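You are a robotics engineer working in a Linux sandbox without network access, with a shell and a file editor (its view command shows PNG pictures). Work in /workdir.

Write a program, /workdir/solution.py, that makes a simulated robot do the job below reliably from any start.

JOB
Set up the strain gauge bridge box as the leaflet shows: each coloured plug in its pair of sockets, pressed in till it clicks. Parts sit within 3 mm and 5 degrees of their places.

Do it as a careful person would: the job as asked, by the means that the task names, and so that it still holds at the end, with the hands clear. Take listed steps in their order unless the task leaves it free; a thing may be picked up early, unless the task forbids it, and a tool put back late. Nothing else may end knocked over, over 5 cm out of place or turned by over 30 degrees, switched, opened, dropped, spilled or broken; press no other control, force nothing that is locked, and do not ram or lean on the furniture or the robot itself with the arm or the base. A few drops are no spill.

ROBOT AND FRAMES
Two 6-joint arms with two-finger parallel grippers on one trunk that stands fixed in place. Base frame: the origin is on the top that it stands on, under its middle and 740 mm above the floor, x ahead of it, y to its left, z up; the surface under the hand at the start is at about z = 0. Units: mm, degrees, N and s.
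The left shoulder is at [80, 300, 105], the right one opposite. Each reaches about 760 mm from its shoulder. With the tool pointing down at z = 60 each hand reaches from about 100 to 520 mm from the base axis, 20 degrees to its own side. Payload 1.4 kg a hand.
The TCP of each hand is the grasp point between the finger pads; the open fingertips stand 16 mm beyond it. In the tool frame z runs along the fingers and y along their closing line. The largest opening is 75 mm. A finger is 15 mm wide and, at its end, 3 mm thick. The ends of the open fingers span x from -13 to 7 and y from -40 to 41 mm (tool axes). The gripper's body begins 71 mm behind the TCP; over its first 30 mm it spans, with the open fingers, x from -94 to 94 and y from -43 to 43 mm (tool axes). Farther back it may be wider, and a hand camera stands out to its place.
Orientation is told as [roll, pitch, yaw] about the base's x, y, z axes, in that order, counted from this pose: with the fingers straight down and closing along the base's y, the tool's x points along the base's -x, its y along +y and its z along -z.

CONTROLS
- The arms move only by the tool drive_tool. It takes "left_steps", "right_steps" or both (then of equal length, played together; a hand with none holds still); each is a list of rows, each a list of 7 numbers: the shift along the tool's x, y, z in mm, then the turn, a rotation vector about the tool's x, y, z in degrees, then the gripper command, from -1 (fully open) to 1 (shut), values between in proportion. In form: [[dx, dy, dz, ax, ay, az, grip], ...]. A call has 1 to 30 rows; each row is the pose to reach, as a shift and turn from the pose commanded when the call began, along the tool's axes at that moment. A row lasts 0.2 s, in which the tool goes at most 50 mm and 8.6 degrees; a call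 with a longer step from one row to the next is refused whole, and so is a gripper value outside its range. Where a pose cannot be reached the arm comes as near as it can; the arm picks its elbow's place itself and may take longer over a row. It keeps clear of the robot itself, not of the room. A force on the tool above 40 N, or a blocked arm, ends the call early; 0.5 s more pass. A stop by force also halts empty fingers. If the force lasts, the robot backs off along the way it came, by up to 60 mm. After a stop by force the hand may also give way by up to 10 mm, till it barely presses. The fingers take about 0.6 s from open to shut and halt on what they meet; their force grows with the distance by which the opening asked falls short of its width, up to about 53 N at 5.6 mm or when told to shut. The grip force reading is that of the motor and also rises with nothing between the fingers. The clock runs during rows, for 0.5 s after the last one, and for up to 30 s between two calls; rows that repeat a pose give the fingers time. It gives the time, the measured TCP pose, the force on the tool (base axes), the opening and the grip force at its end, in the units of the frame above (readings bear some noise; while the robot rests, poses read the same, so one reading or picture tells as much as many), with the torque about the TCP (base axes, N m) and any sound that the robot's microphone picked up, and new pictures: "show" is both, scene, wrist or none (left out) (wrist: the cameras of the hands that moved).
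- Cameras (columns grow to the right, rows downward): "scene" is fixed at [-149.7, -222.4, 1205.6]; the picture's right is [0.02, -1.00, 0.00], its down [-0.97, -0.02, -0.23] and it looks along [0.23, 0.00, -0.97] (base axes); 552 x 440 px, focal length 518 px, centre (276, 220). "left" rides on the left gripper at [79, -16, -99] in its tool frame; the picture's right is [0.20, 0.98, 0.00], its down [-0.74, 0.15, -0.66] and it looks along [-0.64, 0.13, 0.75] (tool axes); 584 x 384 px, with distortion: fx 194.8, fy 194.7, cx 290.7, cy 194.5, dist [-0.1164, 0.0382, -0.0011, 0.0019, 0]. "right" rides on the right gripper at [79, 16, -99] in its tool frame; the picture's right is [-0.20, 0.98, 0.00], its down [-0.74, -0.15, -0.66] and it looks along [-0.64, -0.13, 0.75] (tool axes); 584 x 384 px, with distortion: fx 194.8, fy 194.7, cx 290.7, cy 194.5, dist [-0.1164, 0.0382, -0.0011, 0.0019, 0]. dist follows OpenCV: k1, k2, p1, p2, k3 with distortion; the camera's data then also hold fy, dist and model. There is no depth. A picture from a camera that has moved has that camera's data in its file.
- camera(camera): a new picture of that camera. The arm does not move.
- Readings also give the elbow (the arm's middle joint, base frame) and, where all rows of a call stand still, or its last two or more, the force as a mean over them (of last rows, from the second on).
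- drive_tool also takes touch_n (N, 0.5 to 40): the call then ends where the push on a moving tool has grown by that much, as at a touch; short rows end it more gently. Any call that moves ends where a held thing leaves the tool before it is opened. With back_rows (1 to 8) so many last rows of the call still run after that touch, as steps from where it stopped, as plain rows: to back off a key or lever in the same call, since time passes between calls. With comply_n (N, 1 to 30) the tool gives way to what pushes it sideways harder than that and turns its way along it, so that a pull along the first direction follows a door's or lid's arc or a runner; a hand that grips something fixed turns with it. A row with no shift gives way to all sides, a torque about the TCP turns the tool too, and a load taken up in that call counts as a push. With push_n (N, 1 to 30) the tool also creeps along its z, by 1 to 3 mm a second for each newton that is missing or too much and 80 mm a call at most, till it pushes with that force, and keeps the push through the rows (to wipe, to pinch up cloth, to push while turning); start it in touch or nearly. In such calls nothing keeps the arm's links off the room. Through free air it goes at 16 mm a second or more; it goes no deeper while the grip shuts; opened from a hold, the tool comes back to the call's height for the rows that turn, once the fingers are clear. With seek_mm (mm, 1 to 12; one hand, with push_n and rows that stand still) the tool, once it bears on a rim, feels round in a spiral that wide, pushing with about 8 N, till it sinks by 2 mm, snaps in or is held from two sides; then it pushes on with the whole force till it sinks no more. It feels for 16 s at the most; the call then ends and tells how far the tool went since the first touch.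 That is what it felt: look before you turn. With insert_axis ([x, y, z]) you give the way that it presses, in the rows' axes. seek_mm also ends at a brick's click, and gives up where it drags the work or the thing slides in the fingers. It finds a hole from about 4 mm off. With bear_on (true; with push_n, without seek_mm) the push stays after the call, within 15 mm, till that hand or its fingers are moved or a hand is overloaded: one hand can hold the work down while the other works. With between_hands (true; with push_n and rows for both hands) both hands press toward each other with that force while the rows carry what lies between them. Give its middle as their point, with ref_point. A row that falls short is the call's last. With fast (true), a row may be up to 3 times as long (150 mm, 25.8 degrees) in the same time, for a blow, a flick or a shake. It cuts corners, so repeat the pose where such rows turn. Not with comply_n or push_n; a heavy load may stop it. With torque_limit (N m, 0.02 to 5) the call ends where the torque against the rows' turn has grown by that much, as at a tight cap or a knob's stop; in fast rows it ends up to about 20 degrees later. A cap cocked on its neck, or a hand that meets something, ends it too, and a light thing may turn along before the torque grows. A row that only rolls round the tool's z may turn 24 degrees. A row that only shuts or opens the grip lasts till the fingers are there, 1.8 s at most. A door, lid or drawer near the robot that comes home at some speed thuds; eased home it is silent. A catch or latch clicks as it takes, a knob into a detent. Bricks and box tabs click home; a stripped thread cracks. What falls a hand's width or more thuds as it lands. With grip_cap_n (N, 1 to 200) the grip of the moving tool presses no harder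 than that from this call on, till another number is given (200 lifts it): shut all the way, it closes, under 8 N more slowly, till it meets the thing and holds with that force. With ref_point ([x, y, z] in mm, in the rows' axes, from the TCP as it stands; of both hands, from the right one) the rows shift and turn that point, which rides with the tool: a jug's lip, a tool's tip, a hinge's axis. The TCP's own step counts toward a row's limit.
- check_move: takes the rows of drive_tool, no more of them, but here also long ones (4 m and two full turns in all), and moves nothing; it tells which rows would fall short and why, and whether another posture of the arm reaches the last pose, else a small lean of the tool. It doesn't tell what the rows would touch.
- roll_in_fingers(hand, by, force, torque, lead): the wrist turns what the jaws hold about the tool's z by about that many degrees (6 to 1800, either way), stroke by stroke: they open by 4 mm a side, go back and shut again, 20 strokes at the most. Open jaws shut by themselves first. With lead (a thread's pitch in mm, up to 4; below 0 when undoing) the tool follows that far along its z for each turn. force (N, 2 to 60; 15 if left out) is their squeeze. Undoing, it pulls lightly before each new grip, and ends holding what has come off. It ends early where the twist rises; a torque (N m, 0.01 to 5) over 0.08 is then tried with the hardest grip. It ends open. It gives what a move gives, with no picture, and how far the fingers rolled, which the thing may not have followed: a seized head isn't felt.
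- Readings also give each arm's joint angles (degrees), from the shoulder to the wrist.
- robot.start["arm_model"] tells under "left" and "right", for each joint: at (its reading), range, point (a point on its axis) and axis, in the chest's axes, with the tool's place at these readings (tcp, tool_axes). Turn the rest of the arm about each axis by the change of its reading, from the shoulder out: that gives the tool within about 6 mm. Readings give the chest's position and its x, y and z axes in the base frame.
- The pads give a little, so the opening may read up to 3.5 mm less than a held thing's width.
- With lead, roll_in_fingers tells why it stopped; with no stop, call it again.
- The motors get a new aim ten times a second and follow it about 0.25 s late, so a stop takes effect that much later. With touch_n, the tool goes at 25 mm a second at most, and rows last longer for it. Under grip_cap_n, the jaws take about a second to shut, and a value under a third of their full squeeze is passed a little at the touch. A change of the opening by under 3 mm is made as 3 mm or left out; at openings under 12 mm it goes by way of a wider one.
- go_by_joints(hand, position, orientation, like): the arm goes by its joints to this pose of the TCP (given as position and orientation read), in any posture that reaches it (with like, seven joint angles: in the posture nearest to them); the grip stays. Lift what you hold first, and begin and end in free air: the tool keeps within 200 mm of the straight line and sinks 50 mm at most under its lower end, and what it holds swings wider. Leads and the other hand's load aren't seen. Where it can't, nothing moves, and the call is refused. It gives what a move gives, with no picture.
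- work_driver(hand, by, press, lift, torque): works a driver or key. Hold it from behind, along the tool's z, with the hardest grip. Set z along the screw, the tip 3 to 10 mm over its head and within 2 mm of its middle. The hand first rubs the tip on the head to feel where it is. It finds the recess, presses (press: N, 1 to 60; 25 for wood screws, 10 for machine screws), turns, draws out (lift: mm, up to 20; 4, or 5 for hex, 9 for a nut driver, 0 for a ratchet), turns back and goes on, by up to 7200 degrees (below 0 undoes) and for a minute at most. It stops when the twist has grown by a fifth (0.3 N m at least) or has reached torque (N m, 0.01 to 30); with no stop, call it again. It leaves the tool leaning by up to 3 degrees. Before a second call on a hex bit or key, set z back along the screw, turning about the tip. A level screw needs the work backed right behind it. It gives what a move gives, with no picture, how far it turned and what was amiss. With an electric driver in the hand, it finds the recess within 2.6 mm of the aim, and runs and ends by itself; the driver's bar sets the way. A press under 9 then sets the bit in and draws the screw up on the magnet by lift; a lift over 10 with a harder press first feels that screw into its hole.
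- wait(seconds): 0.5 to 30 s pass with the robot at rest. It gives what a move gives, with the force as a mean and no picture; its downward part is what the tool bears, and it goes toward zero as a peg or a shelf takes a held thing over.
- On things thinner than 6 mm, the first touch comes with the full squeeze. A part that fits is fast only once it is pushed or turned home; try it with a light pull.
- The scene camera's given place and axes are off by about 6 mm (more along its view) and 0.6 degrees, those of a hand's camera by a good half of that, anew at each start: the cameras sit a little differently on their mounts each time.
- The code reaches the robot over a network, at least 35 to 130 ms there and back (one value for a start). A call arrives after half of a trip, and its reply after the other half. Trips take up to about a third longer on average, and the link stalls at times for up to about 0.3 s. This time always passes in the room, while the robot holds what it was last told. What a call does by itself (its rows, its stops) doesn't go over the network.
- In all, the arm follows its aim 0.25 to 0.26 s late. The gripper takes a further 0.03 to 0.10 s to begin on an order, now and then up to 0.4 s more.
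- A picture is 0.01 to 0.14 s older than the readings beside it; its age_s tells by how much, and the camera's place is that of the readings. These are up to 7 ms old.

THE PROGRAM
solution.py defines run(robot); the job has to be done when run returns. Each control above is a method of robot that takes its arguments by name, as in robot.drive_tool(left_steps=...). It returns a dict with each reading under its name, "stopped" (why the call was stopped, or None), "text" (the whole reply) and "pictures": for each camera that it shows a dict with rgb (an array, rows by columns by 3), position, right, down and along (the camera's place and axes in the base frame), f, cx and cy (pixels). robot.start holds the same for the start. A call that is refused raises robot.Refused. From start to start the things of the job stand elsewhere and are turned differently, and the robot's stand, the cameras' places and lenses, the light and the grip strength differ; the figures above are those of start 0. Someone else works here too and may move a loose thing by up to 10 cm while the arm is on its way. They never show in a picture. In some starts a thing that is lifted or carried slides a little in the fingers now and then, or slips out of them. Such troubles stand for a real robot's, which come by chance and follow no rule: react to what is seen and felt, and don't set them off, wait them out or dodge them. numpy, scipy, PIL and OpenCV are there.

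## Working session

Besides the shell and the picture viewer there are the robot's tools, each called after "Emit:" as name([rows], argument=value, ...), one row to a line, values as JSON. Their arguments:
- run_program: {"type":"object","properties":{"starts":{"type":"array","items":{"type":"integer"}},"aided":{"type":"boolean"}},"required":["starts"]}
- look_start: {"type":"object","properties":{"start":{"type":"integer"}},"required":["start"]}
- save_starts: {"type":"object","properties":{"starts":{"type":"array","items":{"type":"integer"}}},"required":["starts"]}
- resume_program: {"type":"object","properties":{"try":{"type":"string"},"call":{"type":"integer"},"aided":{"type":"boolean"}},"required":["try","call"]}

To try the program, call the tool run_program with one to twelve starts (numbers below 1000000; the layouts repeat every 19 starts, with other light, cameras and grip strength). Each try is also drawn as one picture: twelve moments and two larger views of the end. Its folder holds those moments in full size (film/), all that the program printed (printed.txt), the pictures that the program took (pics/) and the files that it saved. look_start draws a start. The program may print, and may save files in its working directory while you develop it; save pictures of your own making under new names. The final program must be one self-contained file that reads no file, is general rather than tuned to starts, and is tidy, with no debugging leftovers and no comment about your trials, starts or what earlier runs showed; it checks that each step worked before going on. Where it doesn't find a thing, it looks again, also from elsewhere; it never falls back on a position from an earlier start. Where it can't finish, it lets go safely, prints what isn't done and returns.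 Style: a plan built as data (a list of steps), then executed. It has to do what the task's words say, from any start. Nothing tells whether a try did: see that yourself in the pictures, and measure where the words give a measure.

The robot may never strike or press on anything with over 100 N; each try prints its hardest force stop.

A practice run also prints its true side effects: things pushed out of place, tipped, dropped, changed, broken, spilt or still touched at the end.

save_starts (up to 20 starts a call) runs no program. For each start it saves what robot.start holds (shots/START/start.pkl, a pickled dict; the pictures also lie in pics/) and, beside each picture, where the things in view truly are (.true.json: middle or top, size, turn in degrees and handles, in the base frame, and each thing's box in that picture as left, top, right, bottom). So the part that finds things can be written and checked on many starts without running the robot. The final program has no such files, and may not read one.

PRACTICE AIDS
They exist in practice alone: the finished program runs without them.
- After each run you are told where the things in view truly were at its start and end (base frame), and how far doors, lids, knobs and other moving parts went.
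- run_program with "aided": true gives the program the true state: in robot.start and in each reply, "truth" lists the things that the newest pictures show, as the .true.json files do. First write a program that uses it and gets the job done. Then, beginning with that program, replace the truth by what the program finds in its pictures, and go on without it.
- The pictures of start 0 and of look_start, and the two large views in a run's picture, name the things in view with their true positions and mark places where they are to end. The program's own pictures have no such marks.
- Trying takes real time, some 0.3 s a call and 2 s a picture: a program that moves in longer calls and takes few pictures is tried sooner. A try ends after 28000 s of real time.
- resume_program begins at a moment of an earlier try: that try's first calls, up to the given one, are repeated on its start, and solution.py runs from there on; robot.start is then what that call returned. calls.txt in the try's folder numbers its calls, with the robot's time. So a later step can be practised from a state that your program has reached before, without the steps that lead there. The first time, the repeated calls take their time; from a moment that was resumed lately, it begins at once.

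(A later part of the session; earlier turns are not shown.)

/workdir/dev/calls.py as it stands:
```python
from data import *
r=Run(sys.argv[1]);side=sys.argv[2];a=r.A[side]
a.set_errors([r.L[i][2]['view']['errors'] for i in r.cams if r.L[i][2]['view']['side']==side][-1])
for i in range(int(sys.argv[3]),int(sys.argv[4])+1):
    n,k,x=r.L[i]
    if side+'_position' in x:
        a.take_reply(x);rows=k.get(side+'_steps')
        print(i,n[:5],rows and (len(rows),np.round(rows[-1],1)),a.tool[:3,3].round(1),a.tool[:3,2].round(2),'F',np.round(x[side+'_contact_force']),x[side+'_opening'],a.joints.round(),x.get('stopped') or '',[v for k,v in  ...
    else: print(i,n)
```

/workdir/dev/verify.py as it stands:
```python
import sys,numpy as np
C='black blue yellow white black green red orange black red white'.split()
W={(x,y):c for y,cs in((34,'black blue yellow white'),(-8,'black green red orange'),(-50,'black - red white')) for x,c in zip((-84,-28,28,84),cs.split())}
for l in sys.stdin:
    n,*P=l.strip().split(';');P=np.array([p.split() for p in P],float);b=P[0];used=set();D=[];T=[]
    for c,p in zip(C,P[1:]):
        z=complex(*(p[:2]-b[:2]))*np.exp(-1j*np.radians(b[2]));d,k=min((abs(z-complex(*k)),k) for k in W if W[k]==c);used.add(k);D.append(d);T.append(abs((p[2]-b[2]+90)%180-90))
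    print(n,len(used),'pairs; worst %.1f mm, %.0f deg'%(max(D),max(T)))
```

View /workdir/v/m.png

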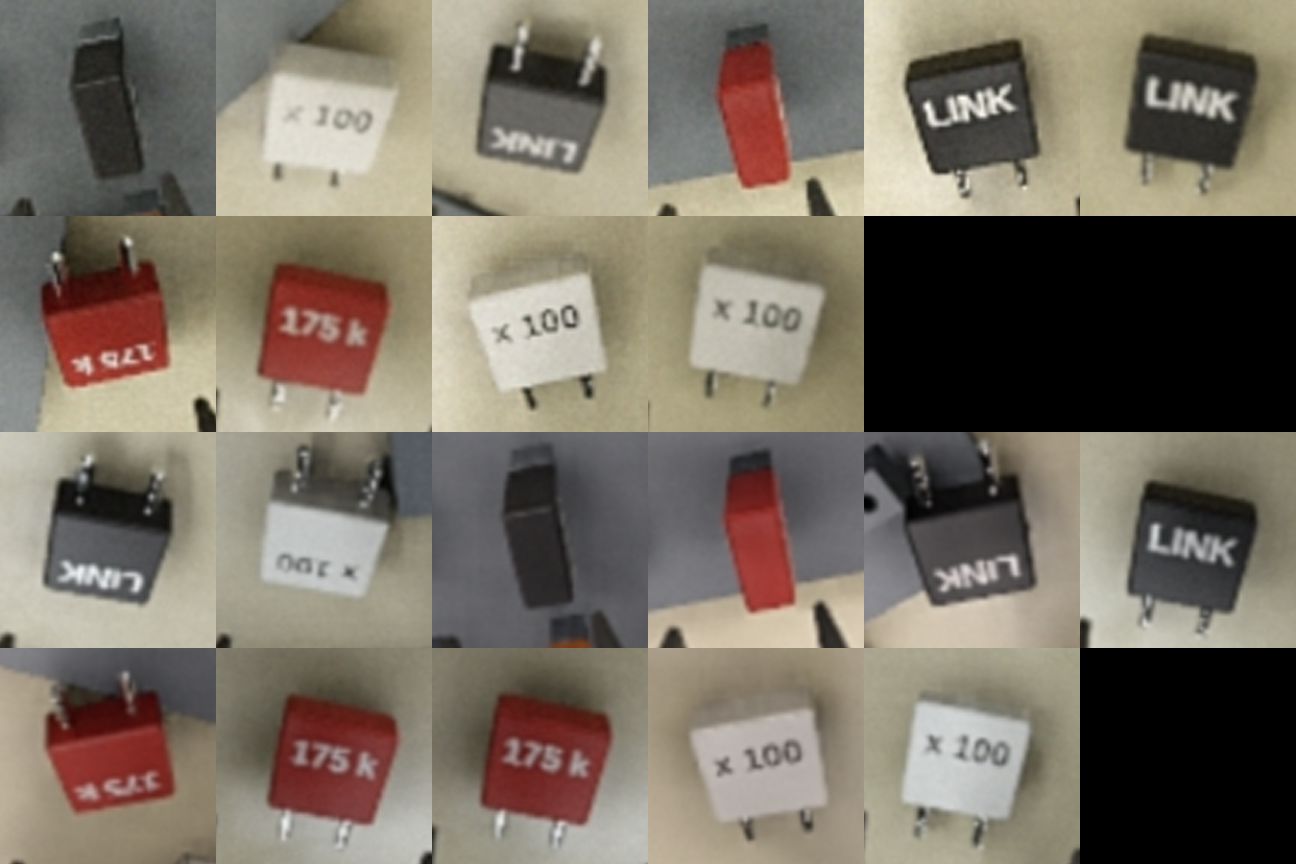

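Emit:
run_program(starts=[120,121,122,123,124,125,126,127,128,129])

```text
start 120: the program ran to its end; ended at 1158 s after 750 calls; force stops 0; side effects: none; picture: runs/031_start120/film.png
truly, at the start (base frame, mm): bridge box middle [248.0, -145.0, 24.0], turned -88.0 degrees; black link plug middle [288.0, 50.0, 31.0], turned -94.0 degrees; blue dummy plug middle [293.0, -363.0, 31.0], turned -92.0 degrees; yellow shunt plug middle [229.0, 80.0, 14.0], turned 177.0 degrees; white gain plug middle [381.0, -79.0, 8.0], turned -143.0 degrees; black link plug middle [399.0, -320.0, 13.0], turned 124.0 degrees; green dummy plug middle [190.0, 33.0, 14.0], turned -136.0 degrees; red shunt plug middle [380.0, -429.0, 14.0], turned -69.0 degrees; orange gain plug middle [292.0, 122.0, 31.0], turned -94.0 degrees; black link plug middle [373.0, 27.0, 14.0], turned -2.0 degrees; red shunt plug middle [291.0, -435.0, 31.0], turned -92.0 degrees; white gain plug middle [200.0, -315.0, 13.0], turned -77.0 degrees; resistor board middle [290.0, -399.0, 11.0], turned -92.0 degrees; leaflet middle [582.0, -154.0, 133.0], turned -92.0 degrees; plug board middle [288.0, 86.0, 11.0], turned -94.0 degrees
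truly, at the end (base frame, mm): bridge box middle [248.0, -145.0, 24.0], turned -88.0 degrees; black link plug middle [280.0, -59.0, 57.0], turned -88.0 degrees; blue dummy plug middle [281.0, -116.0, 57.0], turned 92.0 degrees; yellow shunt plug middle [283.0, -172.0, 57.0], turned -88.0 degrees; white gain plug middle [284.0, -228.0, 57.0], turned -88.0 degrees; black link plug middle [238.0, -60.0, 58.0], turned 92.0 degrees; green dummy plug middle [239.0, -116.0, 57.0], turned 92.0 degrees; red shunt plug middle [199.0, -174.0, 57.0], turned 92.0 degrees; orange gain plug middle [242.0, -228.0, 57.0], turned -88.0 degrees; black link plug middle [196.0, -62.0, 57.0], turned 92.0 degrees; red shunt plug middle [241.0, -173.0, 57.0], turned -88.0 degrees; white gain plug middle [200.0, -230.0, 57.0], turned -88.0 degrees; resistor board middle [290.0, -399.0, 11.0], turned -92.0 degrees; plug board middle [287.0, 86.0, 11.0], turned -94.0 degrees; leaflet middle [582.0, -154.0, 133.0], turned -92.0 degrees
plug black into bridge 1: the box is not where it was
plug black into bridge 2: the box is not where it was
The bridge box is set up.

start 121: the program ran to its end; ended at 987 s after 691 calls; force stops 0; side effects: none; picture: runs/031_start121/film.png
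truly, at the start (base frame, mm): bridge box middle [297.0, -241.0, 24.0], turned -87.0 degrees; black link plug middle [312.0, -46.0, 31.0], turned -90.0 degrees; blue dummy plug middle [328.0, -461.0, 31.0], turned -99.0 degrees; yellow shunt plug middle [168.0, 115.0, 8.0], turned -45.0 degrees; white gain plug middle [245.0, -11.0, 14.0], turned -81.0 degrees; black link plug middle [341.0, -401.0, 10.0], turned 15.0 degrees; green dummy plug middle [472.0, 3.0, 8.0], turned -151.0 degrees; red shunt plug middle [157.0, -376.0, 8.0], turned -167.0 degrees; orange gain plug middle [312.0, 26.0, 31.0], turned -90.0 degrees; black link plug middle [420.0, -69.0, 13.0], turned 92.0 degrees; red shunt plug middle [317.0, -532.0, 31.0], turned -99.0 degrees; white gain plug middle [412.0, -567.0, 14.0], turned -147.0 degrees; resistor board middle [321.0, -496.0, 11.0], turned -99.0 degrees; plug board middle [310.0, -10.0, 11.0], turned -90.0 degrees; leaflet middle [574.0, -272.0, 133.0], turned -90.0 degrees
truly, at the end (base frame, mm): bridge box middle [297.0, -241.0, 24.0], turned -87.0 degrees; black link plug middle [328.0, -155.0, 57.0], turned -87.0 degrees; blue dummy plug middle [330.0, -212.0, 57.0], turned -87.0 degrees; yellow shunt plug middle [332.0, -268.0, 57.0], turned -87.0 degrees; white gain plug middle [251.0, -327.0, 57.0], turned -87.0 degrees; black link plug middle [244.0, -159.0, 57.0], turned 93.0 degrees; green dummy plug middle [288.0, -213.0, 57.0], turned -87.0 degrees; red shunt plug middle [249.0, -271.0, 58.0], turned -87.0 degrees; orange gain plug middle [293.0, -325.0, 57.0], turned -87.0 degrees; black link plug middle [286.0, -158.0, 57.0], turned -87.0 degrees; red shunt plug middle [291.0, -269.0, 57.0], turned -87.0 degrees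; white gain plug middle [335.0, -323.0, 57.0], turned -87.0 degrees; resistor board middle [321.0, -496.0, 11.0], turned -99.0 degrees; leaflet middle [574.0, -272.0, 133.0], turned -90.0 degrees; plug board middle [310.0, -10.0, 11.0], turned -90.0 degrees
The bridge box is set up.

start 122: the program ran to its end; ended at 968 s after 679 calls; force stops 0; side effects: none; picture: runs/031_start122/film.png
truly, at the start (base frame, mm): bridge box middle [285.0, -155.0, 24.0], turned -90.0 degrees; black link plug middle [306.0, 57.0, 31.0], turned -94.0 degrees; blue dummy plug middle [312.0, -364.0, 31.0], turned -90.0 degrees; yellow shunt plug middle [147.0, -85.0, 8.0], turned -168.0 degrees; white gain plug middle [380.0, -2.0, 12.0], turned -147.0 degrees; black link plug middle [413.0, -224.0, 8.0], turned -88.0 degrees; green dummy plug middle [186.0, 107.0, 11.0], turned 70.0 degrees; red shunt plug middle [155.0, -290.0, 8.0], turned -130.0 degrees; orange gain plug middle [311.0, 129.0, 31.0], turned -94.0 degrees; black link plug middle [408.0, -100.0, 8.0], turned 102.0 degrees; red shunt plug middle [312.0, -436.0, 31.0], turned -90.0 degrees; white gain plug middle [217.0, -307.0, 10.0], turned 10.0 degrees; resistor board middle [310.0, -400.0, 11.0], turned -90.0 degrees; leaflet middle [556.0, -158.0, 133.0], turned -89.0 degrees; plug board middle [307.0, 93.0, 11.0], turned -94.0 degrees
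truly, at the end (base frame, mm): bridge box middle [285.0, -155.0, 24.0], turned -90.0 degrees; black link plug middle [277.0, -71.0, 57.0], turned -90.0 degrees; blue dummy plug middle [319.0, -127.0, 58.0], turned 90.0 degrees; yellow shunt plug middle [319.0, -183.0, 57.0], turned -90.0 degrees; white gain plug middle [235.0, -239.0, 57.0], turned 90.0 degrees; black link plug middle [319.0, -71.0, 57.0], turned -90.0 degrees; green dummy plug middle [277.0, -127.0, 58.0], turned 90.0 degrees; red shunt plug middle [235.0, -183.0, 57.0], turned -90.0 degrees; orange gain plug middle [277.0, -239.0, 57.0], turned -90.0 degrees; black link plug middle [235.0, -71.0, 57.0], turned 90.0 degrees; red shunt plug middle [277.0, -183.0, 57.0], turned -90.0 degrees; white gain plug middle [319.0, -239.0, 57.0], turned -90.0 degrees; resistor board middle [310.0, -400.0, 11.0], turned -90.0 degrees; plug board middle [306.0, 93.0, 11.0], turned -94.0 degrees; leaflet middle [556.0, -158.0, 133.0], turned -89.0 degrees
plug white into gain 3: the left arm stopped: stopped in row 5 (left hand): the held thing left the tool; the commanded pose is now the measured one
The bridge box is set up.

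start 123: the program ran to its end; ended at 1007 s after 702 calls; force stops 0; side effects: none; picture: runs/031_start123/film.png
truly, at the start (base frame, mm): bridge box middle [285.0, -155.0, 24.0], turned -90.0 degrees; black link plug middle [312.0, 54.0, 31.0], turned -90.0 degrees; blue dummy plug middle [312.0, -364.0, 31.0], turned -90.0 degrees; yellow shunt plug middle [203.0, 90.0, 14.0], turned 126.0 degrees; white gain plug middle [417.0, -99.0, 8.0], turned 115.0 degrees; black link plug middle [409.0, -260.0, 8.0], turned 127.0 degrees; green dummy plug middle [180.0, -210.0, 8.0], turned 176.0 degrees; red shunt plug middle [301.0, -495.0, 11.0], turned 158.0 degrees; orange gain plug middle [312.0, 126.0, 31.0], turned -90.0 degrees; black link plug middle [152.0, -12.0, 8.0], turned -141.0 degrees; red shunt plug middle [312.0, -436.0, 31.0], turned -90.0 degrees; white gain plug middle [165.0, -303.0, 8.0], turned 4.0 degrees; resistor board middle [310.0, -400.0, 11.0], turned -90.0 degrees; leaflet middle [563.0, -146.0, 133.0], turned -92.0 degrees; plug board middle [310.0, 90.0, 11.0], turned -90.0 degrees
truly, at the end (base frame, mm): bridge box middle [285.0, -155.0, 24.0], turned -90.0 degrees; black link plug middle [277.0, -71.0, 57.0], turned -90.0 degrees; blue dummy plug middle [319.0, -127.0, 57.0], turned 90.0 degrees; yellow shunt plug middle [319.0, -183.0, 57.0], turned -90.0 degrees; white gain plug middle [235.0, -239.0, 57.0], turned -90.0 degrees; black link plug middle [235.0, -71.0, 57.0], turned 90.0 degrees; green dummy plug middle [277.0, -127.0, 57.0], turned 90.0 degrees; red shunt plug middle [235.0, -183.0, 57.0], turned -90.0 degrees; orange gain plug middle [277.0, -239.0, 58.0], turned -90.0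 degrees; black link plug middle [319.0, -71.0, 57.0], turned 90.0 degrees; red shunt plug middle [277.0, -183.0, 57.0], turned -90.0 degrees; white gain plug middle [319.0, -239.0, 57.0], turned -90.0 degrees; resistor board middle [310.0, -400.0, 11.0], turned -90.0 degrees; plug board middle [310.0, 90.0, 11.0], turned -90.0 degrees; leaflet middle [563.0, -146.0, 133.0], turned -92.0 degrees
plug white into gain 1: the right arm stopped: row 2 (row 2: the arm would meet the robot's body; short by 3.0 mm and 0.0 degrees)
plug red into shunt 2: the plug may have slid in the fingers
The bridge box is set up.

start 124: the program ran to its end; ended at 1131 s after 767 calls; force stops 0; side effects: none; picture: runs/031_start124/film.png
truly, at the start (base frame, mm): bridge box middle [246.0, -136.0, 24.0], turned -90.0 degrees; black link plug middle [313.0, 54.0, 31.0], turned -91.0 degrees; blue dummy plug middle [294.0, -361.0, 31.0], turned -71.0 degrees; yellow shunt plug middle [277.0, 73.0, 17.0], turned -75.0 degrees; white gain plug middle [311.0, 175.0, 12.0], turned 161.0 degrees; black link plug middle [265.0, -406.0, 14.0], turned -25.0 degrees; green dummy plug middle [456.0, -197.0, 8.0], turned 116.0 degrees; red shunt plug middle [391.0, -93.0, 8.0], turned 82.0 degrees; orange gain plug middle [312.0, 126.0, 31.0], turned -90.0 degrees; black link plug middle [47.0, 87.0, 8.0], turned -88.0 degrees; red shunt plug middle [317.0, -429.0, 31.0], turned -71.0 degrees; white gain plug middle [213.0, -330.0, 10.0], turned 26.0 degrees; resistor board middle [303.0, -396.0, 11.0], turned -71.0 degrees; leaflet middle [578.0, -125.0, 133.0], turned -84.0 degrees; plug board middle [310.0, 90.0, 11.0], turned -90.0 degrees
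truly, at the end (base frame, mm): bridge box middle [246.0, -136.0, 24.0], turned -90.0 degrees; black link plug middle [280.0, -51.0, 57.0], turned -90.0 degrees; blue dummy plug middle [280.0, -108.0, 57.0], turned 90.0 degrees; yellow shunt plug middle [280.0, -164.0, 57.0], turned 90.0 degrees; white gain plug middle [280.0, -220.0, 57.0], turned -90.0 degrees; black link plug middle [196.0, -53.0, 58.0], turned 90.0 degrees; green dummy plug middle [238.0, -108.0, 57.0], turned 90.0 degrees; red shunt plug middle [196.0, -163.0, 58.0], turned 90.0 degrees; orange gain plug middle [238.0, -220.0, 57.0], turned -90.0 degrees; black link plug middle [238.0, -52.0, 57.0], turned -90.0 degrees; red shunt plug middle [238.0, -164.0, 57.0], turned 90.0 degrees; white gain plug middle [196.0, -220.0, 57.0], turned -90.0 degrees; resistor board middle [300.0, -395.0, 11.0], turned -72.0 degrees; plug board middle [306.0, 93.0, 11.0], turned -92.0 degrees
plug black into bridge 3: the right arm stopped: stopped in row 5 (right hand): the held thing left the tool; the commanded pose is now the measured one
plug red into shunt 3: the red plug is not where it was
The bridge box is set up.

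start 125: the program ran to its end; ended at 888 s after 642 calls; force stops 0; side effects: none; picture: runs/031_start125/film.png
truly, at the start (base frame, mm): bridge box middle [270.0, -248.0, 24.0], turned -100.0 degrees; black link plug middle [312.0, -46.0, 31.0], turned -90.0 degrees; blue dummy plug middle [312.0, -464.0, 31.0], turned -90.0 degrees; yellow shunt plug middle [343.0, 36.0, 17.0], turned 90.0 degrees; white gain plug middle [435.0, 24.0, 11.0], turned -147.0 degrees; black link plug middle [128.0, -515.0, 8.0], turned -93.0 degrees; green dummy plug middle [426.0, 114.0, 8.0], turned -30.0 degrees; red shunt plug middle [429.0, -493.0, 12.0], turned 21.0 degrees; orange gain plug middle [312.0, 26.0, 31.0], turned -89.0 degrees; black link plug middle [234.0, 135.0, 8.0], turned 20.0 degrees; red shunt plug middle [312.0, -536.0, 31.0], turned -90.0 degrees; white gain plug middle [306.0, -644.0, 8.0], turned -69.0 degrees; leaflet middle [586.0, -286.0, 133.0], turned -94.0 degrees; resistor board middle [310.0, -500.0, 11.0], turned -90.0 degrees; plug board middle [310.0, -10.0, 11.0], turned -90.0 degrees
truly, at the end (base frame, mm): bridge box middle [270.0, -248.0, 24.0], turned -100.0 degrees; black link plug middle [277.0, -164.0, 57.0], turned -100.0 degrees; blue dummy plug middle [308.0, -227.0, 57.0], turned -100.0 degrees; yellow shunt plug middle [298.0, -282.0, 58.0], turned 80.0 degrees; white gain plug middle [289.0, -337.0, 58.0], turned -100.0 degrees; black link plug middle [235.0, -157.0, 57.0], turned 80.0 degrees; green dummy plug middle [267.0, -219.0, 57.0], turned -100.0 degrees; red shunt plug middle [216.0, -267.0, 57.0], turned -100.0 degrees; orange gain plug middle [247.0, -329.0, 57.0], turned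 -100.0 degrees; black link plug middle [318.0, -172.0, 58.0], turned 80.0 degrees; red shunt plug middle [257.0, -275.0, 57.0], turned -100.0 degrees; white gain plug middle [206.0, -323.0, 57.0], turned -100.0 degrees; resistor board middle [310.0, -500.0, 11.0], turned -90.0 degrees; leaflet middle [586.0, -286.0, 133.0], turned -94.0 degrees; plug board middle [310.0, -10.0, 11.0], turned -90.0 degrees
The bridge box is set up.

start 126: the program ran to its end; ended at 1070 s after 745 calls; force stops 0; side effects: none; picture: runs/031_start126/film.png
truly, at the start (base frame, mm): bridge box middle [382.0, -191.0, 24.0], turned -45.0 degrees; black link plug middle [253.0, -24.0, 31.0], turned -45.0 degrees; blue dummy plug middle [549.0, -320.0, 31.0], turned -45.0 degrees; yellow shunt plug middle [124.0, 64.0, 8.0], turned 166.0 degrees; white gain plug middle [83.0, -125.0, 8.0], turned 105.0 degrees; black link plug middle [360.0, -370.0, 8.0], turned 156.0 degrees; green dummy plug middle [198.0, 157.0, 8.0], turned -73.0 degrees; red shunt plug middle [605.0, -453.0, 10.0], turned -151.0 degrees; orange gain plug middle [202.0, 27.0, 31.0], turned -45.0 degrees; black link plug middle [253.0, 101.0, 14.0], turned 92.0 degrees; red shunt plug middle [600.0, -371.0, 31.0], turned -45.0 degrees; white gain plug middle [543.0, -161.0, 8.0], turned -51.0 degrees; resistor board middle [573.0, -346.0, 11.0], turned -45.0 degrees; leaflet middle [588.0, 14.0, 133.0], turned -39.0 degrees; plug board middle [226.0, 0.0, 11.0], turned -45.0 degrees
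truly, at the end (base frame, mm): bridge box middle [382.0, -191.0, 24.0], turned -45.0 degrees; black link plug middle [347.0, -108.0, 57.0], turned -45.0 degrees; blue dummy plug middle [386.0, -147.0, 57.0], turned -45.0 degrees; yellow shunt plug middle [425.0, -186.0, 57.0], turned -45.0 degrees; white gain plug middle [465.0, -226.0, 57.0], turned -45.0 degrees; black link plug middle [317.0, -137.0, 57.0], turned -45.0 degrees; green dummy plug middle [356.0, -177.0, 57.0], turned -45.0 degrees; red shunt plug middle [366.0, -246.0, 57.0], turned -45.0 degrees; orange gain plug middle [436.0, -256.0, 58.0], turned 135.0 degrees; black link plug middle [287.0, -167.0, 57.0], turned -45.0 degrees; red shunt plug middle [396.0, -216.0, 57.0], turned -45.0 degrees; white gain plug middle [406.0, -285.0, 57.0], turned -45.0 degrees; plug board middle [226.0, 0.0, 11.0], turned -45.0 degrees; resistor board middle [572.0, -347.0, 11.0], turned -45.0 degrees
The bridge box is set up.

start 127: the program ran to its end; ended at 893 s after 623 calls; force stops 0; side effects: none; picture: runs/031_start127/film.png
truly, at the start (base frame, mm): bridge box middle [276.0, -71.0, 24.0], turned -90.0 degrees; black link plug middle [312.0, 154.0, 31.0], turned -90.0 degrees; blue dummy plug middle [312.0, -264.0, 31.0], turned -90.0 degrees; yellow shunt plug middle [194.0, 121.0, 12.0], turned 13.0 degrees; white gain plug middle [247.0, 359.0, 8.0], turned 86.0 degrees; black link plug middle [163.0, -239.0, 8.0], turned 75.0 degrees; green dummy plug middle [408.0, 182.0, 14.0], turned 67.0 degrees; red shunt plug middle [368.0, -390.0, 11.0], turned -109.0 degrees; orange gain plug middle [312.0, 226.0, 31.0], turned -90.0 degrees; black link plug middle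 [420.0, 24.0, 8.0], turned 72.0 degrees; red shunt plug middle [312.0, -336.0, 31.0], turned -90.0 degrees; white gain plug middle [367.0, -304.0, 14.0], turned -6.0 degrees; resistor board middle [310.0, -300.0, 11.0], turned -90.0 degrees; plug board middle [310.0, 190.0, 11.0], turned -90.0 degrees; leaflet middle [589.0, -69.0, 133.0], turned -90.0 degrees
truly, at the end (base frame, mm): bridge box middle [276.0, -71.0, 24.0], turned -90.0 degrees; black link plug middle [268.0, 13.0, 57.0], turned -90.0 degrees; blue dummy plug middle [310.0, -43.0, 57.0], turned 90.0 degrees; yellow shunt plug middle [310.0, -99.0, 58.0], turned 90.0 degrees; white gain plug middle [310.0, -155.0, 57.0], turned 90.0 degrees; black link plug middle [226.0, 13.0, 57.0], turned 90.0 degrees; green dummy plug middle [268.0, -43.0, 57.0], turned 90.0 degrees; red shunt plug middle [226.0, -99.0, 57.0], turned -90.0 degrees; orange gain plug middle [268.0, -155.0, 57.0], turned -90.0 degrees; black link plug middle [310.0, 13.0, 58.0], turned 90.0 degrees; red shunt plug middle [268.0, -99.0, 57.0], turned 90.0 degrees; white gain plug middle [226.0, -154.0, 57.0], turned 90.0 degrees; resistor board middle [310.0, -300.0, 11.0], turned -90.0 degrees; plug board middle [310.0, 190.0, 11.0], turned -90.0 degrees
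plug red into shunt 3: the right arm stopped: stopped in row 5 (right hand): the held thing left the tool; the commanded pose is now the measured one
The bridge box is set up.

start 128: the program ran to its end; ended at 907 s after 619 calls; force stops 0; side effects: none; picture: runs/031_start128/film.png
truly, at the start (base frame, mm): bridge box middle [294.0, -208.0, 24.0], turned -94.0 degrees; black link plug middle [326.0, 8.0, 31.0], turned -90.0 degrees; blue dummy plug middle [299.0, -411.0, 31.0], turned -92.0 degrees; yellow shunt plug middle [145.0, -169.0, 8.0], turned -41.0 degrees; white gain plug middle [424.0, -52.0, 8.0], turned 70.0 degrees; black link plug middle [384.0, -388.0, 14.0], turned 68.0 degrees; green dummy plug middle [144.0, -19.0, 8.0], turned 44.0 degrees; red shunt plug middle [409.0, -479.0, 13.0], turned 121.0 degrees; orange gain plug middle [326.0, 80.0, 31.0], turned -90.0 degrees; black link plug middle [258.0, 196.0, 8.0], turned 45.0 degrees; red shunt plug middle [296.0, -483.0, 31.0], turned -92.0 degrees; white gain plug middle [338.0, -619.0, 8.0], turned -121.0 degrees; leaflet middle [578.0, -231.0, 133.0], turned -96.0 degrees; resistor board middle [295.0, -447.0, 11.0], turned -92.0 degrees; plug board middle [324.0, 44.0, 11.0], turned -90.0 degrees
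truly, at the end (base frame, mm): bridge box middle [294.0, -208.0, 24.0], turned -94.0 degrees; black link plug middle [291.0, -124.0, 57.0], turned -94.0 degrees; blue dummy plug middle [329.0, -183.0, 57.0], turned -94.0 degrees; yellow shunt plug middle [326.0, -238.0, 58.0], turned -94.0 degrees; white gain plug middle [322.0, -294.0, 58.0], turned -94.0 degrees; black link plug middle [250.0, -121.0, 57.0], turned 86.0 degrees; green dummy plug middle [288.0, -181.0, 58.0], turned -94.0 degrees; red shunt plug middle [242.0, -233.0, 57.0], turned -94.0 degrees; orange gain plug middle [280.0, -291.0, 57.0], turned -94.0 degrees; black link plug middle [333.0, -127.0, 57.0], turned 86.0 degrees; red shunt plug middle [284.0, -236.0, 57.0], turned -94.0 degrees; white gain plug middle [238.0, -289.0, 57.0], turned -94.0 degrees; resistor board middle [295.0, -447.0, 11.0], turned -92.0 degrees; plug board middle [324.0, 44.0, 11.0], turned -90.0 degrees; leaflet middle [578.0, -231.0, 133.0], turned -96.0 degrees
The bridge box is set up.

start 129: the program ran to its end; ended at 998 s after 855 calls; force stops 0; side effects: none; picture: runs/031_start129/film.png
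truly, at the start (base frame, mm): bridge box middle [258.0, -176.0, 24.0], turned -88.0 degrees; black link plug middle [312.0, 54.0, 31.0], turned -90.0 degrees; blue dummy plug middle [303.0, -363.0, 31.0], turned -90.0 degrees; yellow shunt plug middle [450.0, 190.0, 8.0], turned -149.0 degrees; white gain plug middle [401.0, 33.0, 14.0], turned -9.0 degrees; black link plug middle [407.0, -414.0, 14.0], turned 131.0 degrees; green dummy plug middle [150.0, 54.0, 8.0], turned -17.0 degrees; red shunt plug middle [403.0, -298.0, 10.0], turned 22.0 degrees; orange gain plug middle [312.0, 126.0, 31.0], turned -90.0 degrees; black link plug middle [292.0, 237.0, 8.0], turned 132.0 degrees; red shunt plug middle [303.0, -435.0, 31.0], turned -90.0 degrees; white gain plug middle [222.0, -534.0, 8.0], turned -146.0 degrees; resistor board middle [301.0, -399.0, 11.0], turned -90.0 degrees; leaflet middle [571.0, -166.0, 133.0], turned -86.0 degrees; plug board middle [310.0, 90.0, 11.0], turned -90.0 degrees
truly, at the end (base frame, mm): bridge box middle [258.0, -176.0, 24.0], turned -88.0 degrees; black link plug middle [205.0, -93.0, 57.0], turned -88.0 degrees; blue dummy plug middle [291.0, -147.0, 57.0], turned -88.0 degrees; yellow shunt plug middle [293.0, -203.0, 57.0], turned -88.0 degrees; white gain plug middle [211.0, -262.0, 57.0], turned -88.0 degrees; black link plug middle [247.0, -92.0, 57.0], turned 92.0 degrees; green dummy plug middle [249.0, -148.0, 57.0], turned -88.0 degrees; red shunt plug middle [209.0, -206.0, 58.0], turned -88.0 degrees; orange gain plug middle [253.0, -260.0, 57.0], turned -88.0 degrees; black link plug middle [289.0, -91.0, 57.0], turned 92.0 degrees; red shunt plug middle [251.0, -204.0, 57.0], turned -88.0 degrees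; white gain plug middle [295.0, -259.0, 57.0], turned -88.0 degrees; resistor board middle [301.0, -399.0, 11.0], turned -90.0 degrees; plug board middle [310.0, 90.0, 11.0], turned -90.0 degrees; leaflet middle [571.0, -166.0, 133.0], turned -86.0 degrees
The bridge box is set up.
```

```bash
cd /workdir; python3 dev/verify.py <<'EOF'
120;248 -145 -88;280 -59 -88;281 -116 92;283 -172 -88;284 -228 -88;238 -60 92;239 -116 92;199 -174 92;242 -228 -88;196 -62 92;241 -173 -88;200 -230 -88
121;297 -241 -87;328 -155 -87;330 -212 -87;332 -268 -87;251 -327 -87;244 -159 93;288 -213 -87;249 -271 -87;293 -325 -87;286 -158 -87;291 -269 -87;335 -323 -87
122;285 -155 -90;277 -71 -90;319 -127 90;319 -183 -90;235 -239 90;319 -71 -90;277 -127 90;235 -183 -90;277 -239 -90;235 -71 90;277 -183 -90;319 -239 -90
123;285 -155 -90;277 -71 -90;319 -127 90;319 -183 -90;235 -239 -90;235 -71 90;277 -127 90;235 -183 -90;277 -239 -90;319 -71 90;277 -183 -90;319 -239 -90
124;246 -136 -90;280 -51 -90;280 -108 90;280 -164 90;280 -220 -90;196 -53 90;238 -108 90;196 -163 90;238 -220 -90;238 -52 -90;238 -164 90;196 -220 -90
125;270 -248 -100;277 -164 -100;308 -227 -100;298 -282 80;289 -337 -100;235 -157 80;267 -219 -100;216 -267 -100;247 -329 -100;318 -172 80;257 -275 -100;206 -323 -100
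126;382 -191 -45;347 -108 -45;386 -147 -45;425 -186 -45;465 -226 -45;317 -137 -45;356 -177 -45;366 -246 -45;436 -256 135;287 -167 -45;396 -216 -45;406 -285 -45
127;276 -71 -90;268 13 -90;310 -43 90;310 -99 90;310 -155 90;226 13 90;268 -43 90;226 -99 -90;268 -155 -90;310 13 90;268 -99 90;226 -154 90
128;294 -208 -94;291 -124 -94;329 -183 -94;326 -238 -94;322 -294 -94;250 -121 86;288 -181 -94;242 -233 -94;280 -291 -94;333 -127 86;284 -236 -94;238 -289 -94
129;258 -176 -88;205 -93 -88;291 -147 -88;293 -203 -88;211 -262 -88;247 -92 92;249 -148 -88;209 -206 -88;253 -260 -88;289 -91 92;251 -204 -88;295 -259 -88
EOF
printf "import sys;sys.path.insert(0,'/workdir/dev')\nfrom t2 import run\n" > solution.py
```

```text
120 11 pairs; worst 1.6 mm, 0 deg
121 11 pairs; worst 1.5 mm, 0 deg
122 11 pairs; worst 0.0 mm, 0 deg
123 11 pairs; worst 0.0 mm, 0 deg
124 11 pairs; worst 1.0 mm, 0 deg
125 11 pairs; worst 1.0 mm, 0 deg
126 11 pairs; worst 1.1 mm, 0 deg
127 11 pairs; worst 1.0 mm, 0 deg
128 11 pairs; worst 1.5 mm, 0 deg
129 11 pairs; worst 0.8 mm, 0 deg
```

Emit:
run_program(starts=[120,114,115,116], aided=true)

```text
start 120: the program ran to its end; ended at 1105 s after 761 calls; force stops 0; side effects: none; picture: runs/032_start120/film.png
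truly, at the start (base frame, mm): bridge box middle [248.0, -145.0, 24.0], turned -88.0 degrees; black link plug middle [288.0, 50.0, 31.0], turned -94.0 degrees; blue dummy plug middle [293.0, -363.0, 31.0], turned -92.0 degrees; yellow shunt plug middle [229.0, 80.0, 14.0], turned 177.0 degrees; white gain plug middle [381.0, -79.0, 8.0], turned -143.0 degrees; black link plug middle [399.0, -320.0, 13.0], turned 124.0 degrees; green dummy plug middle [190.0, 33.0, 14.0], turned -136.0 degrees; red shunt plug middle [380.0, -429.0, 14.0], turned -69.0 degrees; orange gain plug middle [292.0, 122.0, 31.0], turned -94.0 degrees; black link plug middle [373.0, 27.0, 14.0], turned -2.0 degrees; red shunt plug middle [291.0, -435.0, 31.0], turned -92.0 degrees; white gain plug middle [200.0, -315.0, 13.0], turned -77.0 degrees; resistor board middle [290.0, -399.0, 11.0], turned -92.0 degrees; leaflet middle [582.0, -154.0, 133.0], turned -92.0 degrees; plug board middle [288.0, 86.0, 11.0], turned -94.0 degrees
truly, at the end (base frame, mm): bridge box middle [248.0, -145.0, 24.0], turned -88.0 degrees; black link plug middle [238.0, -61.0, 57.0], turned -88.0 degrees; blue dummy plug middle [281.0, -115.0, 57.0], turned 92.0 degrees; yellow shunt plug middle [283.0, -172.0, 57.0], turned -88.0 degrees; white gain plug middle [284.0, -228.0, 57.0], turned -88.0 degrees; black link plug middle [280.0, -59.0, 57.0], turned 92.0 degrees; green dummy plug middle [239.0, -117.0, 57.0], turned 92.0 degrees; red shunt plug middle [199.0, -174.0, 57.0], turned 92.0 degrees; orange gain plug middle [242.0, -229.0, 57.0], turned -88.0 degrees; black link plug middle [196.0, -62.0, 57.0], turned 92.0 degrees; red shunt plug middle [241.0, -173.0, 57.0], turned -88.0 degrees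; white gain plug middle [200.0, -230.0, 57.0], turned -88.0 degrees; resistor board middle [290.0, -399.0, 11.0], turned -92.0 degrees; plug board middle [287.0, 86.0, 11.0], turned -94.0 degrees; leaflet middle [582.0, -154.0, 133.0], turned -92.0 degrees

start 114: the program ran to its end; ended at 1110 s after 703 calls; force stops 0; side effects: none; picture: runs/032_start114/film.png
truly, at the start (base frame, mm): bridge box middle [228.0, -300.0, 24.0], turned -80.0 degrees; black link plug middle [262.0, -96.0, 31.0], turned -90.0 degrees; blue dummy plug middle [262.0, -514.0, 31.0], turned -90.0 degrees; yellow shunt plug middle [13.0, -110.0, 8.0], turned 33.0 degrees; white gain plug middle [369.0, -193.0, 8.0], turned -2.0 degrees; black link plug middle [52.0, -476.0, 8.0], turned -5.0 degrees; green dummy plug middle [404.0, 32.0, 8.0], turned 96.0 degrees; red shunt plug middle [255.0, -684.0, 8.0], turned -119.0 degrees; orange gain plug middle [262.0, -24.0, 31.0], turned -90.0 degrees; black link plug middle [331.0, 97.0, 8.0], turned 32.0 degrees; red shunt plug middle [262.0, -586.0, 31.0], turned -90.0 degrees; white gain plug middle [82.0, -704.0, 8.0], turned 144.0 degrees; leaflet middle [508.0, -290.0, 133.0], turned -89.0 degrees; plug board middle [260.0, -60.0, 11.0], turned -90.0 degrees; resistor board middle [260.0, -550.0, 11.0], turned -90.0 degrees
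truly, at the end (base frame, mm): bridge box middle [228.0, -300.0, 24.0], turned -80.0 degrees; black link plug middle [246.0, -211.0, 57.0], turned -80.0 degrees; blue dummy plug middle [256.0, -267.0, 57.0], turned -80.0 degrees; yellow shunt plug middle [266.0, -322.0, 57.0], turned -80.0 degrees; white gain plug middle [194.0, -392.0, 57.0], turned -80.0 degrees; black link plug middle [163.0, -227.0, 57.0], turned 100.0 degrees; green dummy plug middle [215.0, -274.0, 57.0], turned -80.0 degrees; red shunt plug middle [184.0, -337.0, 57.0], turned -80.0 degrees; orange gain plug middle [235.0, -384.0, 57.0], turned -80.0 degrees; black link plug middle [204.0, -219.0, 57.0], turned -80.0 degrees; red shunt plug middle [225.0, -329.0, 57.0], turned -80.0 degrees; white gain plug middle [276.0, -377.0, 57.0], turned -80.0 degrees; resistor board middle [260.0, -550.0, 11.0], turned -90.0 degrees; leaflet middle [508.0, -290.0, 133.0], turned -89.0 degrees; plug board middle [260.0, -60.0, 11.0], turned -90.0 degrees

start 115: the program ran to its end; ended at 1631 s after 1290 calls; force stops 1, the hardest at 40 N; side effects: none; picture: runs/032_start115/film.png
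truly, at the start (base frame, mm): bridge box middle [361.0, -203.0, 24.0], turned -53.0 degrees; black link plug middle [253.0, -24.0, 31.0], turned -45.0 degrees; blue dummy plug middle [549.0, -320.0, 31.0], turned -45.0 degrees; yellow shunt plug middle [178.0, 66.0, 13.0], turned -140.0 degrees; white gain plug middle [245.0, 143.0, 10.0], turned 30.0 degrees; black link plug middle [672.0, -280.0, 12.0], turned 105.0 degrees; green dummy plug middle [358.0, -7.0, 8.0], turned -5.0 degrees; red shunt plug middle [661.0, -463.0, 8.0], turned -39.0 degrees; orange gain plug middle [202.0, 27.0, 31.0], turned -45.0 degrees; black link plug middle [397.0, -39.0, 8.0], turned -33.0 degrees; red shunt plug middle [600.0, -371.0, 31.0], turned -45.0 degrees; white gain plug middle [493.0, -443.0, 11.0], turned 61.0 degrees; resistor board middle [573.0, -346.0, 11.0], turned -45.0 degrees; leaflet middle [578.0, 11.0, 133.0], turned -40.0 degrees; plug board middle [226.0, 0.0, 11.0], turned -45.0 degrees
truly, at the end (base frame, mm): bridge box middle [361.0, -203.0, 24.0], turned -53.0 degrees; black link plug middle [337.0, -115.0, 57.0], turned -53.0 degrees; blue dummy plug middle [371.0, -160.0, 57.0], turned -53.0 degrees; yellow shunt plug middle [405.0, -204.0, 57.0], turned -53.0 degrees; white gain plug middle [438.0, -248.0, 57.0], turned -53.0 degrees; black link plug middle [304.0, -141.0, 57.0], turned -53.0 degrees; green dummy plug middle [337.0, -185.0, 57.0], turned -53.0 degrees; red shunt plug middle [699.0, -417.0, 8.0], turned -37.0 degrees; orange gain plug middle [405.0, -274.0, 57.0], turned 127.0 degrees; black link plug middle [270.0, -167.0, 58.0], turned -53.0 degrees; red shunt plug middle [371.0, -229.0, 57.0], turned -53.0 degrees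; white gain plug middle [493.0, -443.0, 11.0], turned 61.0 degrees; plug board middle [226.0, 0.0, 11.0], turned -45.0 degrees; resistor board middle [573.0, -346.0, 11.0], turned -45.0 degrees

start 116: the program ran to its end; ended at 884 s after 628 calls; force stops 0; side effects: none; picture: runs/032_start116/film.png
truly, at the start (base frame, mm): bridge box middle [313.0, -156.0, 24.0], turned -83.0 degrees; black link plug middle [313.0, 54.0, 31.0], turned -90.0 degrees; blue dummy plug middle [312.0, -364.0, 31.0], turned -90.0 degrees; yellow shunt plug middle [281.0, 57.0, 17.0], turned -90.0 degrees; white gain plug middle [148.0, 11.0, 8.0], turned 129.0 degrees; black link plug middle [348.0, -454.0, 14.0], turned 156.0 degrees; green dummy plug middle [470.0, 92.0, 8.0], turned -34.0 degrees; red shunt plug middle [326.0, -554.0, 8.0], turned 121.0 degrees; orange gain plug middle [312.0, 126.0, 31.0], turned -90.0 degrees; black link plug middle [411.0, 175.0, 12.0], turned -99.0 degrees; red shunt plug middle [312.0, -436.0, 31.0], turned -90.0 degrees; white gain plug middle [179.0, -282.0, 8.0], turned 91.0 degrees; resistor board middle [310.0, -400.0, 11.0], turned -90.0 degrees; leaflet middle [543.0, -182.0, 133.0], turned -89.0 degrees; plug board middle [310.0, 90.0, 11.0], turned -90.0 degrees
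truly, at the end (base frame, mm): bridge box middle [313.0, -156.0, 24.0], turned -83.0 degrees; black link plug middle [294.0, -73.0, 57.0], turned -83.0 degrees; blue dummy plug middle [343.0, -124.0, 57.0], turned -83.0 degrees; yellow shunt plug middle [350.0, -179.0, 57.0], turned 97.0 degrees; white gain plug middle [357.0, -235.0, 57.0], turned -83.0 degrees; black link plug middle [252.0, -78.0, 57.0], turned 97.0 degrees; green dummy plug middle [301.0, -129.0, 57.0], turned -83.0 degrees; red shunt plug middle [267.0, -190.0, 57.0], turned -83.0 degrees; orange gain plug middle [316.0, -240.0, 57.0], turned -83.0 degrees; black link plug middle [336.0, -68.0, 57.0], turned -83.0 degrees; red shunt plug middle [308.0, -185.0, 57.0], turned -83.0 degrees; white gain plug middle [274.0, -245.0, 57.0], turned -83.0 degrees; resistor board middle [310.0, -400.0, 11.0], turned -90.0 degrees; plug board middle [304.0, 94.0, 11.0], turned -91.0 degrees; leaflet middle [543.0, -182.0, 133.0], turned -89.0 degrees
```

```bash
cd /workdir && cp dev/solution_030.py solution.py; ./sm 032 1500
```

```text
032_start114 cal2.9/3.3 S11@108 bla:rW>! blu:rW>! yel:rL_ yel:lNH>! whi:lN <<234 the white plug lost>> S8@284 whi:rN_ whi:lNH>! bla:lNH>! gre:lNH>! red:rW>! ora:rW>! bla:rN_ bla:lNH>! red:rN_ red:lNH>! whi:rN_ whi:lNH>! DONE sim 1110 real 1504 cpu 146 
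032_start115 cal4.7/2.9 S11@134 bla:rW>! blu:rW>! yel:lNH>! whi:lNH>! bla:rN_ bla:lNH>! gre:lNH>! red:rW>! ora:rW>! bla:lNH>! red:rL <<531 the red plug lost>> S2@563 <<563 no hand can get at the red plug>> S2@588 red:rN <<596 BODY 12.0>> red:rN <<1031 the red plug lost>> S2@1066 <<1066 no hand can get at the red plug>> S2@1100 <<1100 no hand can get at the red plug>> S2@1131 <<1131 no hand can get at the red plug>> S2@1161 <<1161 no hand can get at the red plug>> S2@1193 <<1193 no hand can get at the red plug>> S2@1224 <<1224 no hand can get at the red plug>> S2@1259 <<1259 no hand can get at the red plug>> S2@1289 <<1289 no hand can get at the red plug>> <<1290 plug red into shunt 3; plug white into gain 3; check the plugs>> sim 1631 real 2048 cpu 288 
032_start116 cal2.3/2.7 S11@100 bla:lNH>! blu:rW>! yel:lNH>! whi:lNH>! bla:rW <<275 the black plug has moved>> bla:lW>! gre:lNH>! red:rW>! ora:rW <<384 the orange plug has moved>> ora:rW>! bla:rNH>! red:rN_ red:lNH>! whi:rL_ whi:lNH>! DONE sim 884 real 1250 cpu 101 
032_start120 cal2.5/3.7 S11@97 bla:rN <<99 the black plug lost>> S11@137 bla:rNH>! blu:rW>x@206x@217! yel:lNH>! whi:rN_ whi:lNH>! bla:lW>! gre:lNH>x@409x@415x@422x@430x@441x@452 <<453 the plug may have slid in the fingers>>(INSPECT@455)>! red:rW>! ora:rW>! bla:lN_ bla:lNH>x@589! red:rN_ red:lNH>! whi:rLH_ whi:lNH>! DONE sim 1105 real 1597 cpu 148 
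```

```bash
cd /workdir; ./tr 032_start115 515 1070 'seek' | cut -c1-150; ./py dev/calls.py 032_start115 right 520 532 | cut -c1-170;  ./py dev/calls.py 032_start115 right 1020 1032 | cut -c1-170
```

```text
[516 766s]   refit held 0.63 [-1.7 -0.3  0.6 -0.   0.2 -0.1] err [-0.1  0.2  2.3] tilt 0 yaw -0
[516 766s]   box [ 0.8 -0.7] [-0.3  0.3  0.6]
[518 768s]   refit held 0.61 [-2.1 -0.2  1.3 -0.1 -2.5 -0.1] err [ 0.6 -0.7  1.1] tilt 3 yaw -0
[518 768s]   box [-0.8  0.2] [-1.1  0.5  0.6]
[523 774s]   press [5, 11] False [ 0.  -0.7  4.2]
[525 776s] heard snap
[525 776s]   press [15, 19, 23, 27] True [-0.3 -0.9 -1.1]
[528 780s] take_up red right 46.0 9.0 62.0 [ 658. -467.    9.]
[531 787s]   refit pick -0.37 [-0.1 -0.2  0.1 -0.6 -0.5 -0. ] err [ 0.5 -0.8  1.9] tilt 1 yaw -0
[531 787s]   wide -0.12 err [ -0.6  -0.8 -22.8] tilt 0 yaw 81
[531 787s] PRINT plug red into shunt 3: the red plug is not where it was
[534 794s] survey
[553 830s] consider white 0.33 [202.  27.  38.] no truth
[553 830s] consider white 0.39 [ 506. -361.   38.] no truth
[553 830s] consider white 0.30 [ 557. -411.   38.] no truth
[560 855s] consider red 0.94 [ 696. -422.    8.] err [-0.2  0.1  1.1] tilt -0 yaw 0
[563 865s] consider white 0.78 [ 499. -446.   11.] err [-0.5  0.1  0. ] tilt 2 yaw 1
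[563 865s] surveyed 2 []
[563 865s] PRINT plug red into shunt 3: no hand can get at the red plug
[566 872s] survey
[583 904s] consider white 0.28 [ 502. -363.   38.] no truth
[586 920s] consider white 0.38 [ 548. -319.   38.] no truth
[586 920s] consider white 0.36 [ 592. -276.   38.] no truth
[586 920s] consider white 0.29 [ 600. -369.   38.] no truth
[586 920s] consider red 0.98 [ -64. -294.   15.] no truth
[588 925s] consider white 0.81 [ 500. -446.   12.] err [-0.9  0.2 -0.8] tilt -3 yaw 2
[588 925s] surveyed 2 []
[593 925s] take_up red right 34.0 3.7 50.0 [ -64. -294.   15.]
[596 937s] PRINT plug red into shunt 3: the right arm stopped: row 11 (row 11: the arm would meet the robot's body; short by 12.0 mm and 3.0 degrees)
[1027 939s] take_up red right 34.0 3.8 50.0 [ -64. -294.   15.]
[1031 991s]   refit pick -0.22 [-0.2 -0.2  0.4  0.4 -0.7  0.2] no truth
[1031 991s]   wide 0.14 no truth
[1031 991s] PRINT plug red into shunt 3: the red plug is not where it was
[1035 1000s] survey
[1054 1038s] consider white 0.31 [296.  18.  38.] no truth
[1057 1055s] consider white 0.33 [ 549. -319.   38.] no truth
[1057 1055s] consider white 0.35 [ 591. -276.   38.] no truth
[1059 1058s] consider white 0.29 [ 558. -412.   38.] no truth
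[1059 1058s] consider white 0.33 [ 600. -370.   38.] no truth
[1066 1069s] consider red 0.92 [ 695. -422.    8.] err [-0.3 -0.2  0.7] tilt 0 yaw -1
[1066 1069s] consider white 0.93 [ 499. -446.   11.] err [-0.5  0.   0.3] tilt 3 yaw 1
[1066 1069s] surveyed 2 []
[1066 1069s] PRINT plug red into shunt 3: no hand can get at the red plug
[1069 1080s] survey
520 drive (1, array([ 0.6, -0.3,  2.9,  0. , -0.2,  0.1,  1. ])) [ 270.4 -167.4  100.1] [-0.03  0.04 -1.  ] F [-0.  1.  0.] 15.2 [ 40.  -4. 113.  71.  88. -89.]  
521 drive (3, array([ 0.3, -0. ,  8. , -0. ,  0. ,  0. ,  1. ])) [ 271.  -167.2   92.3] [-0.03  0.04 -1.  ] F [3. 3. 2.] 15.2 [ 40.  -3. 115.  70.  88. -89.]  
522 drive (2, array([-3.1,  5.1,  6.7, -1.9, -0.8,  0. ,  1. ])) [ 270.5 -167.    90.4] [-0.03  0.04 -1.  ] F [1. 2. 6.] 15.2 [ 40.  -3. 115.  69.  88. -89.]  
523 drive (3, array([-3. ,  5.9, 11.3, -2.2, -1.2,  0.2,  1. ])) [ 270.  -167.2   86.4] [-0.04  0.04 -1.  ] F [-3. -1.  6.] 15.2 [ 40.  -3. 116.  69.  88. -89.]  
524 drive (2, array([-1.2,  3.5, 11.4, -1.4, -0.7,  0.1,  1. ])) [ 270.2 -166.9   83.4] [-0.04  0.04 -1.  ] F [ 0.  0. 13.] 15.2 [ 40.  -3. 117.  68.  88. -89.]  
525 drive (2, array([-1.7,  4.2,  7.5, -1.5, -0.8,  0.2,  1. ])) [ 269.6 -167.    81.2] [-0.04  0.04 -1.  ] F [-1.  1. 17.] 14.8 [ 40.  -3. 117.  67.  87. -89.]  
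526 drive (4, array([  7.7, -16.2, -29.2,   6.6,   3.5,  -0.5,   1. ])) [ 270.4 -166.9   81.8] [-0.03  0.04 -1.  ] F [-3. -2.  0.] 14.8 [ 40.  -3. 117.  67.  88. -89.]  
527 drive (1, array([0. , 0. , 0. , 0. , 0. , 0. , 0.4])) [ 270.4 -166.8   81.4] [-0.04  0.04 -1.  ] F [-1. -0. -1.] 21.8 [ 40.  -3. 117.  67.  88. -89.]  
528 drive (5, array([ -1.5,   0.2, -48.4,   0.2,   0.1,  -0.1,   0.4])) [ 269.8 -167.4  125.4] [-0.04  0.04 -1.  ] F [ 0.  1. -1.] 21.8 [ 40.  -4. 108.  78.  88. -90.]  
529 drive (20, array([ 321.3, -135.1,   16.3,   43.6,   -0.1,  123.3,   -0.7])) [ 581.5 -327.7   95.7] [ 0.5  -0.2  -0.84] F [9. 1. 2.] 62.0 [  1.  41.  59.  51. 103.  -4
530 drive (6, array([-18.9, -95.3,  84. ,  10.3,  -6. ,  36.2,  -0.7])) [ 633.5 -437.7   61.4] [ 0.53 -0.38 -0.76] F [-5.  0. -0.] 62.0 [-10.  52.  50.  41. 108.  21.]  
531 camera
532 wait None [ 633.5 -437.8   61.4] [ 0.53 -0.38 -0.76] F [-5.  0.  0.] 62.0 [-10.  52.  50.  41. 108.  21.]  
1020 check_move
1021 check_move
1022 check_move
1023 check_move
1024 check_move
1025 check_move
1026 check_move
1027 check_move
1028 drive (20, array([  36.5,  278.2, -221.7,   76.7,   50.7,  114.1,   -0.3])) [ 249.6 -280.3  268.1] [ 0.53  0.49 -0.7 ] F [ 1.  2. -3.] 49.9 [ -13.  -39.  106.   84. 
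1029 drive (20, array([ 111.8,  279.5, -100.2,    1.6,   48.7,  133.6,   -0.3])) [  41.4 -473.2  122.6] [ 0.11  0.07 -0.99] F [ 0. -1.  2.] 49.9 [-88. -14. 117.  82.  85.
1030 drive (15, array([169.2,  69.3,  51. , -17.2,  31. ,  87.2,  -0.3])) [ -75.  -327.5   72.2] [ 0.2   0.56 -0.8 ] F [ 0.  0. -1.] 49.9 [-141.    7.  126.   81.  110.  
1031 camera
1032 wait None [ -75.  -327.5   72.2] [ 0.2   0.56 -0.8 ] F [ 0. -0.  1.] 49.9 [-141.    7.  126.   81.  110.  -16.]  
```

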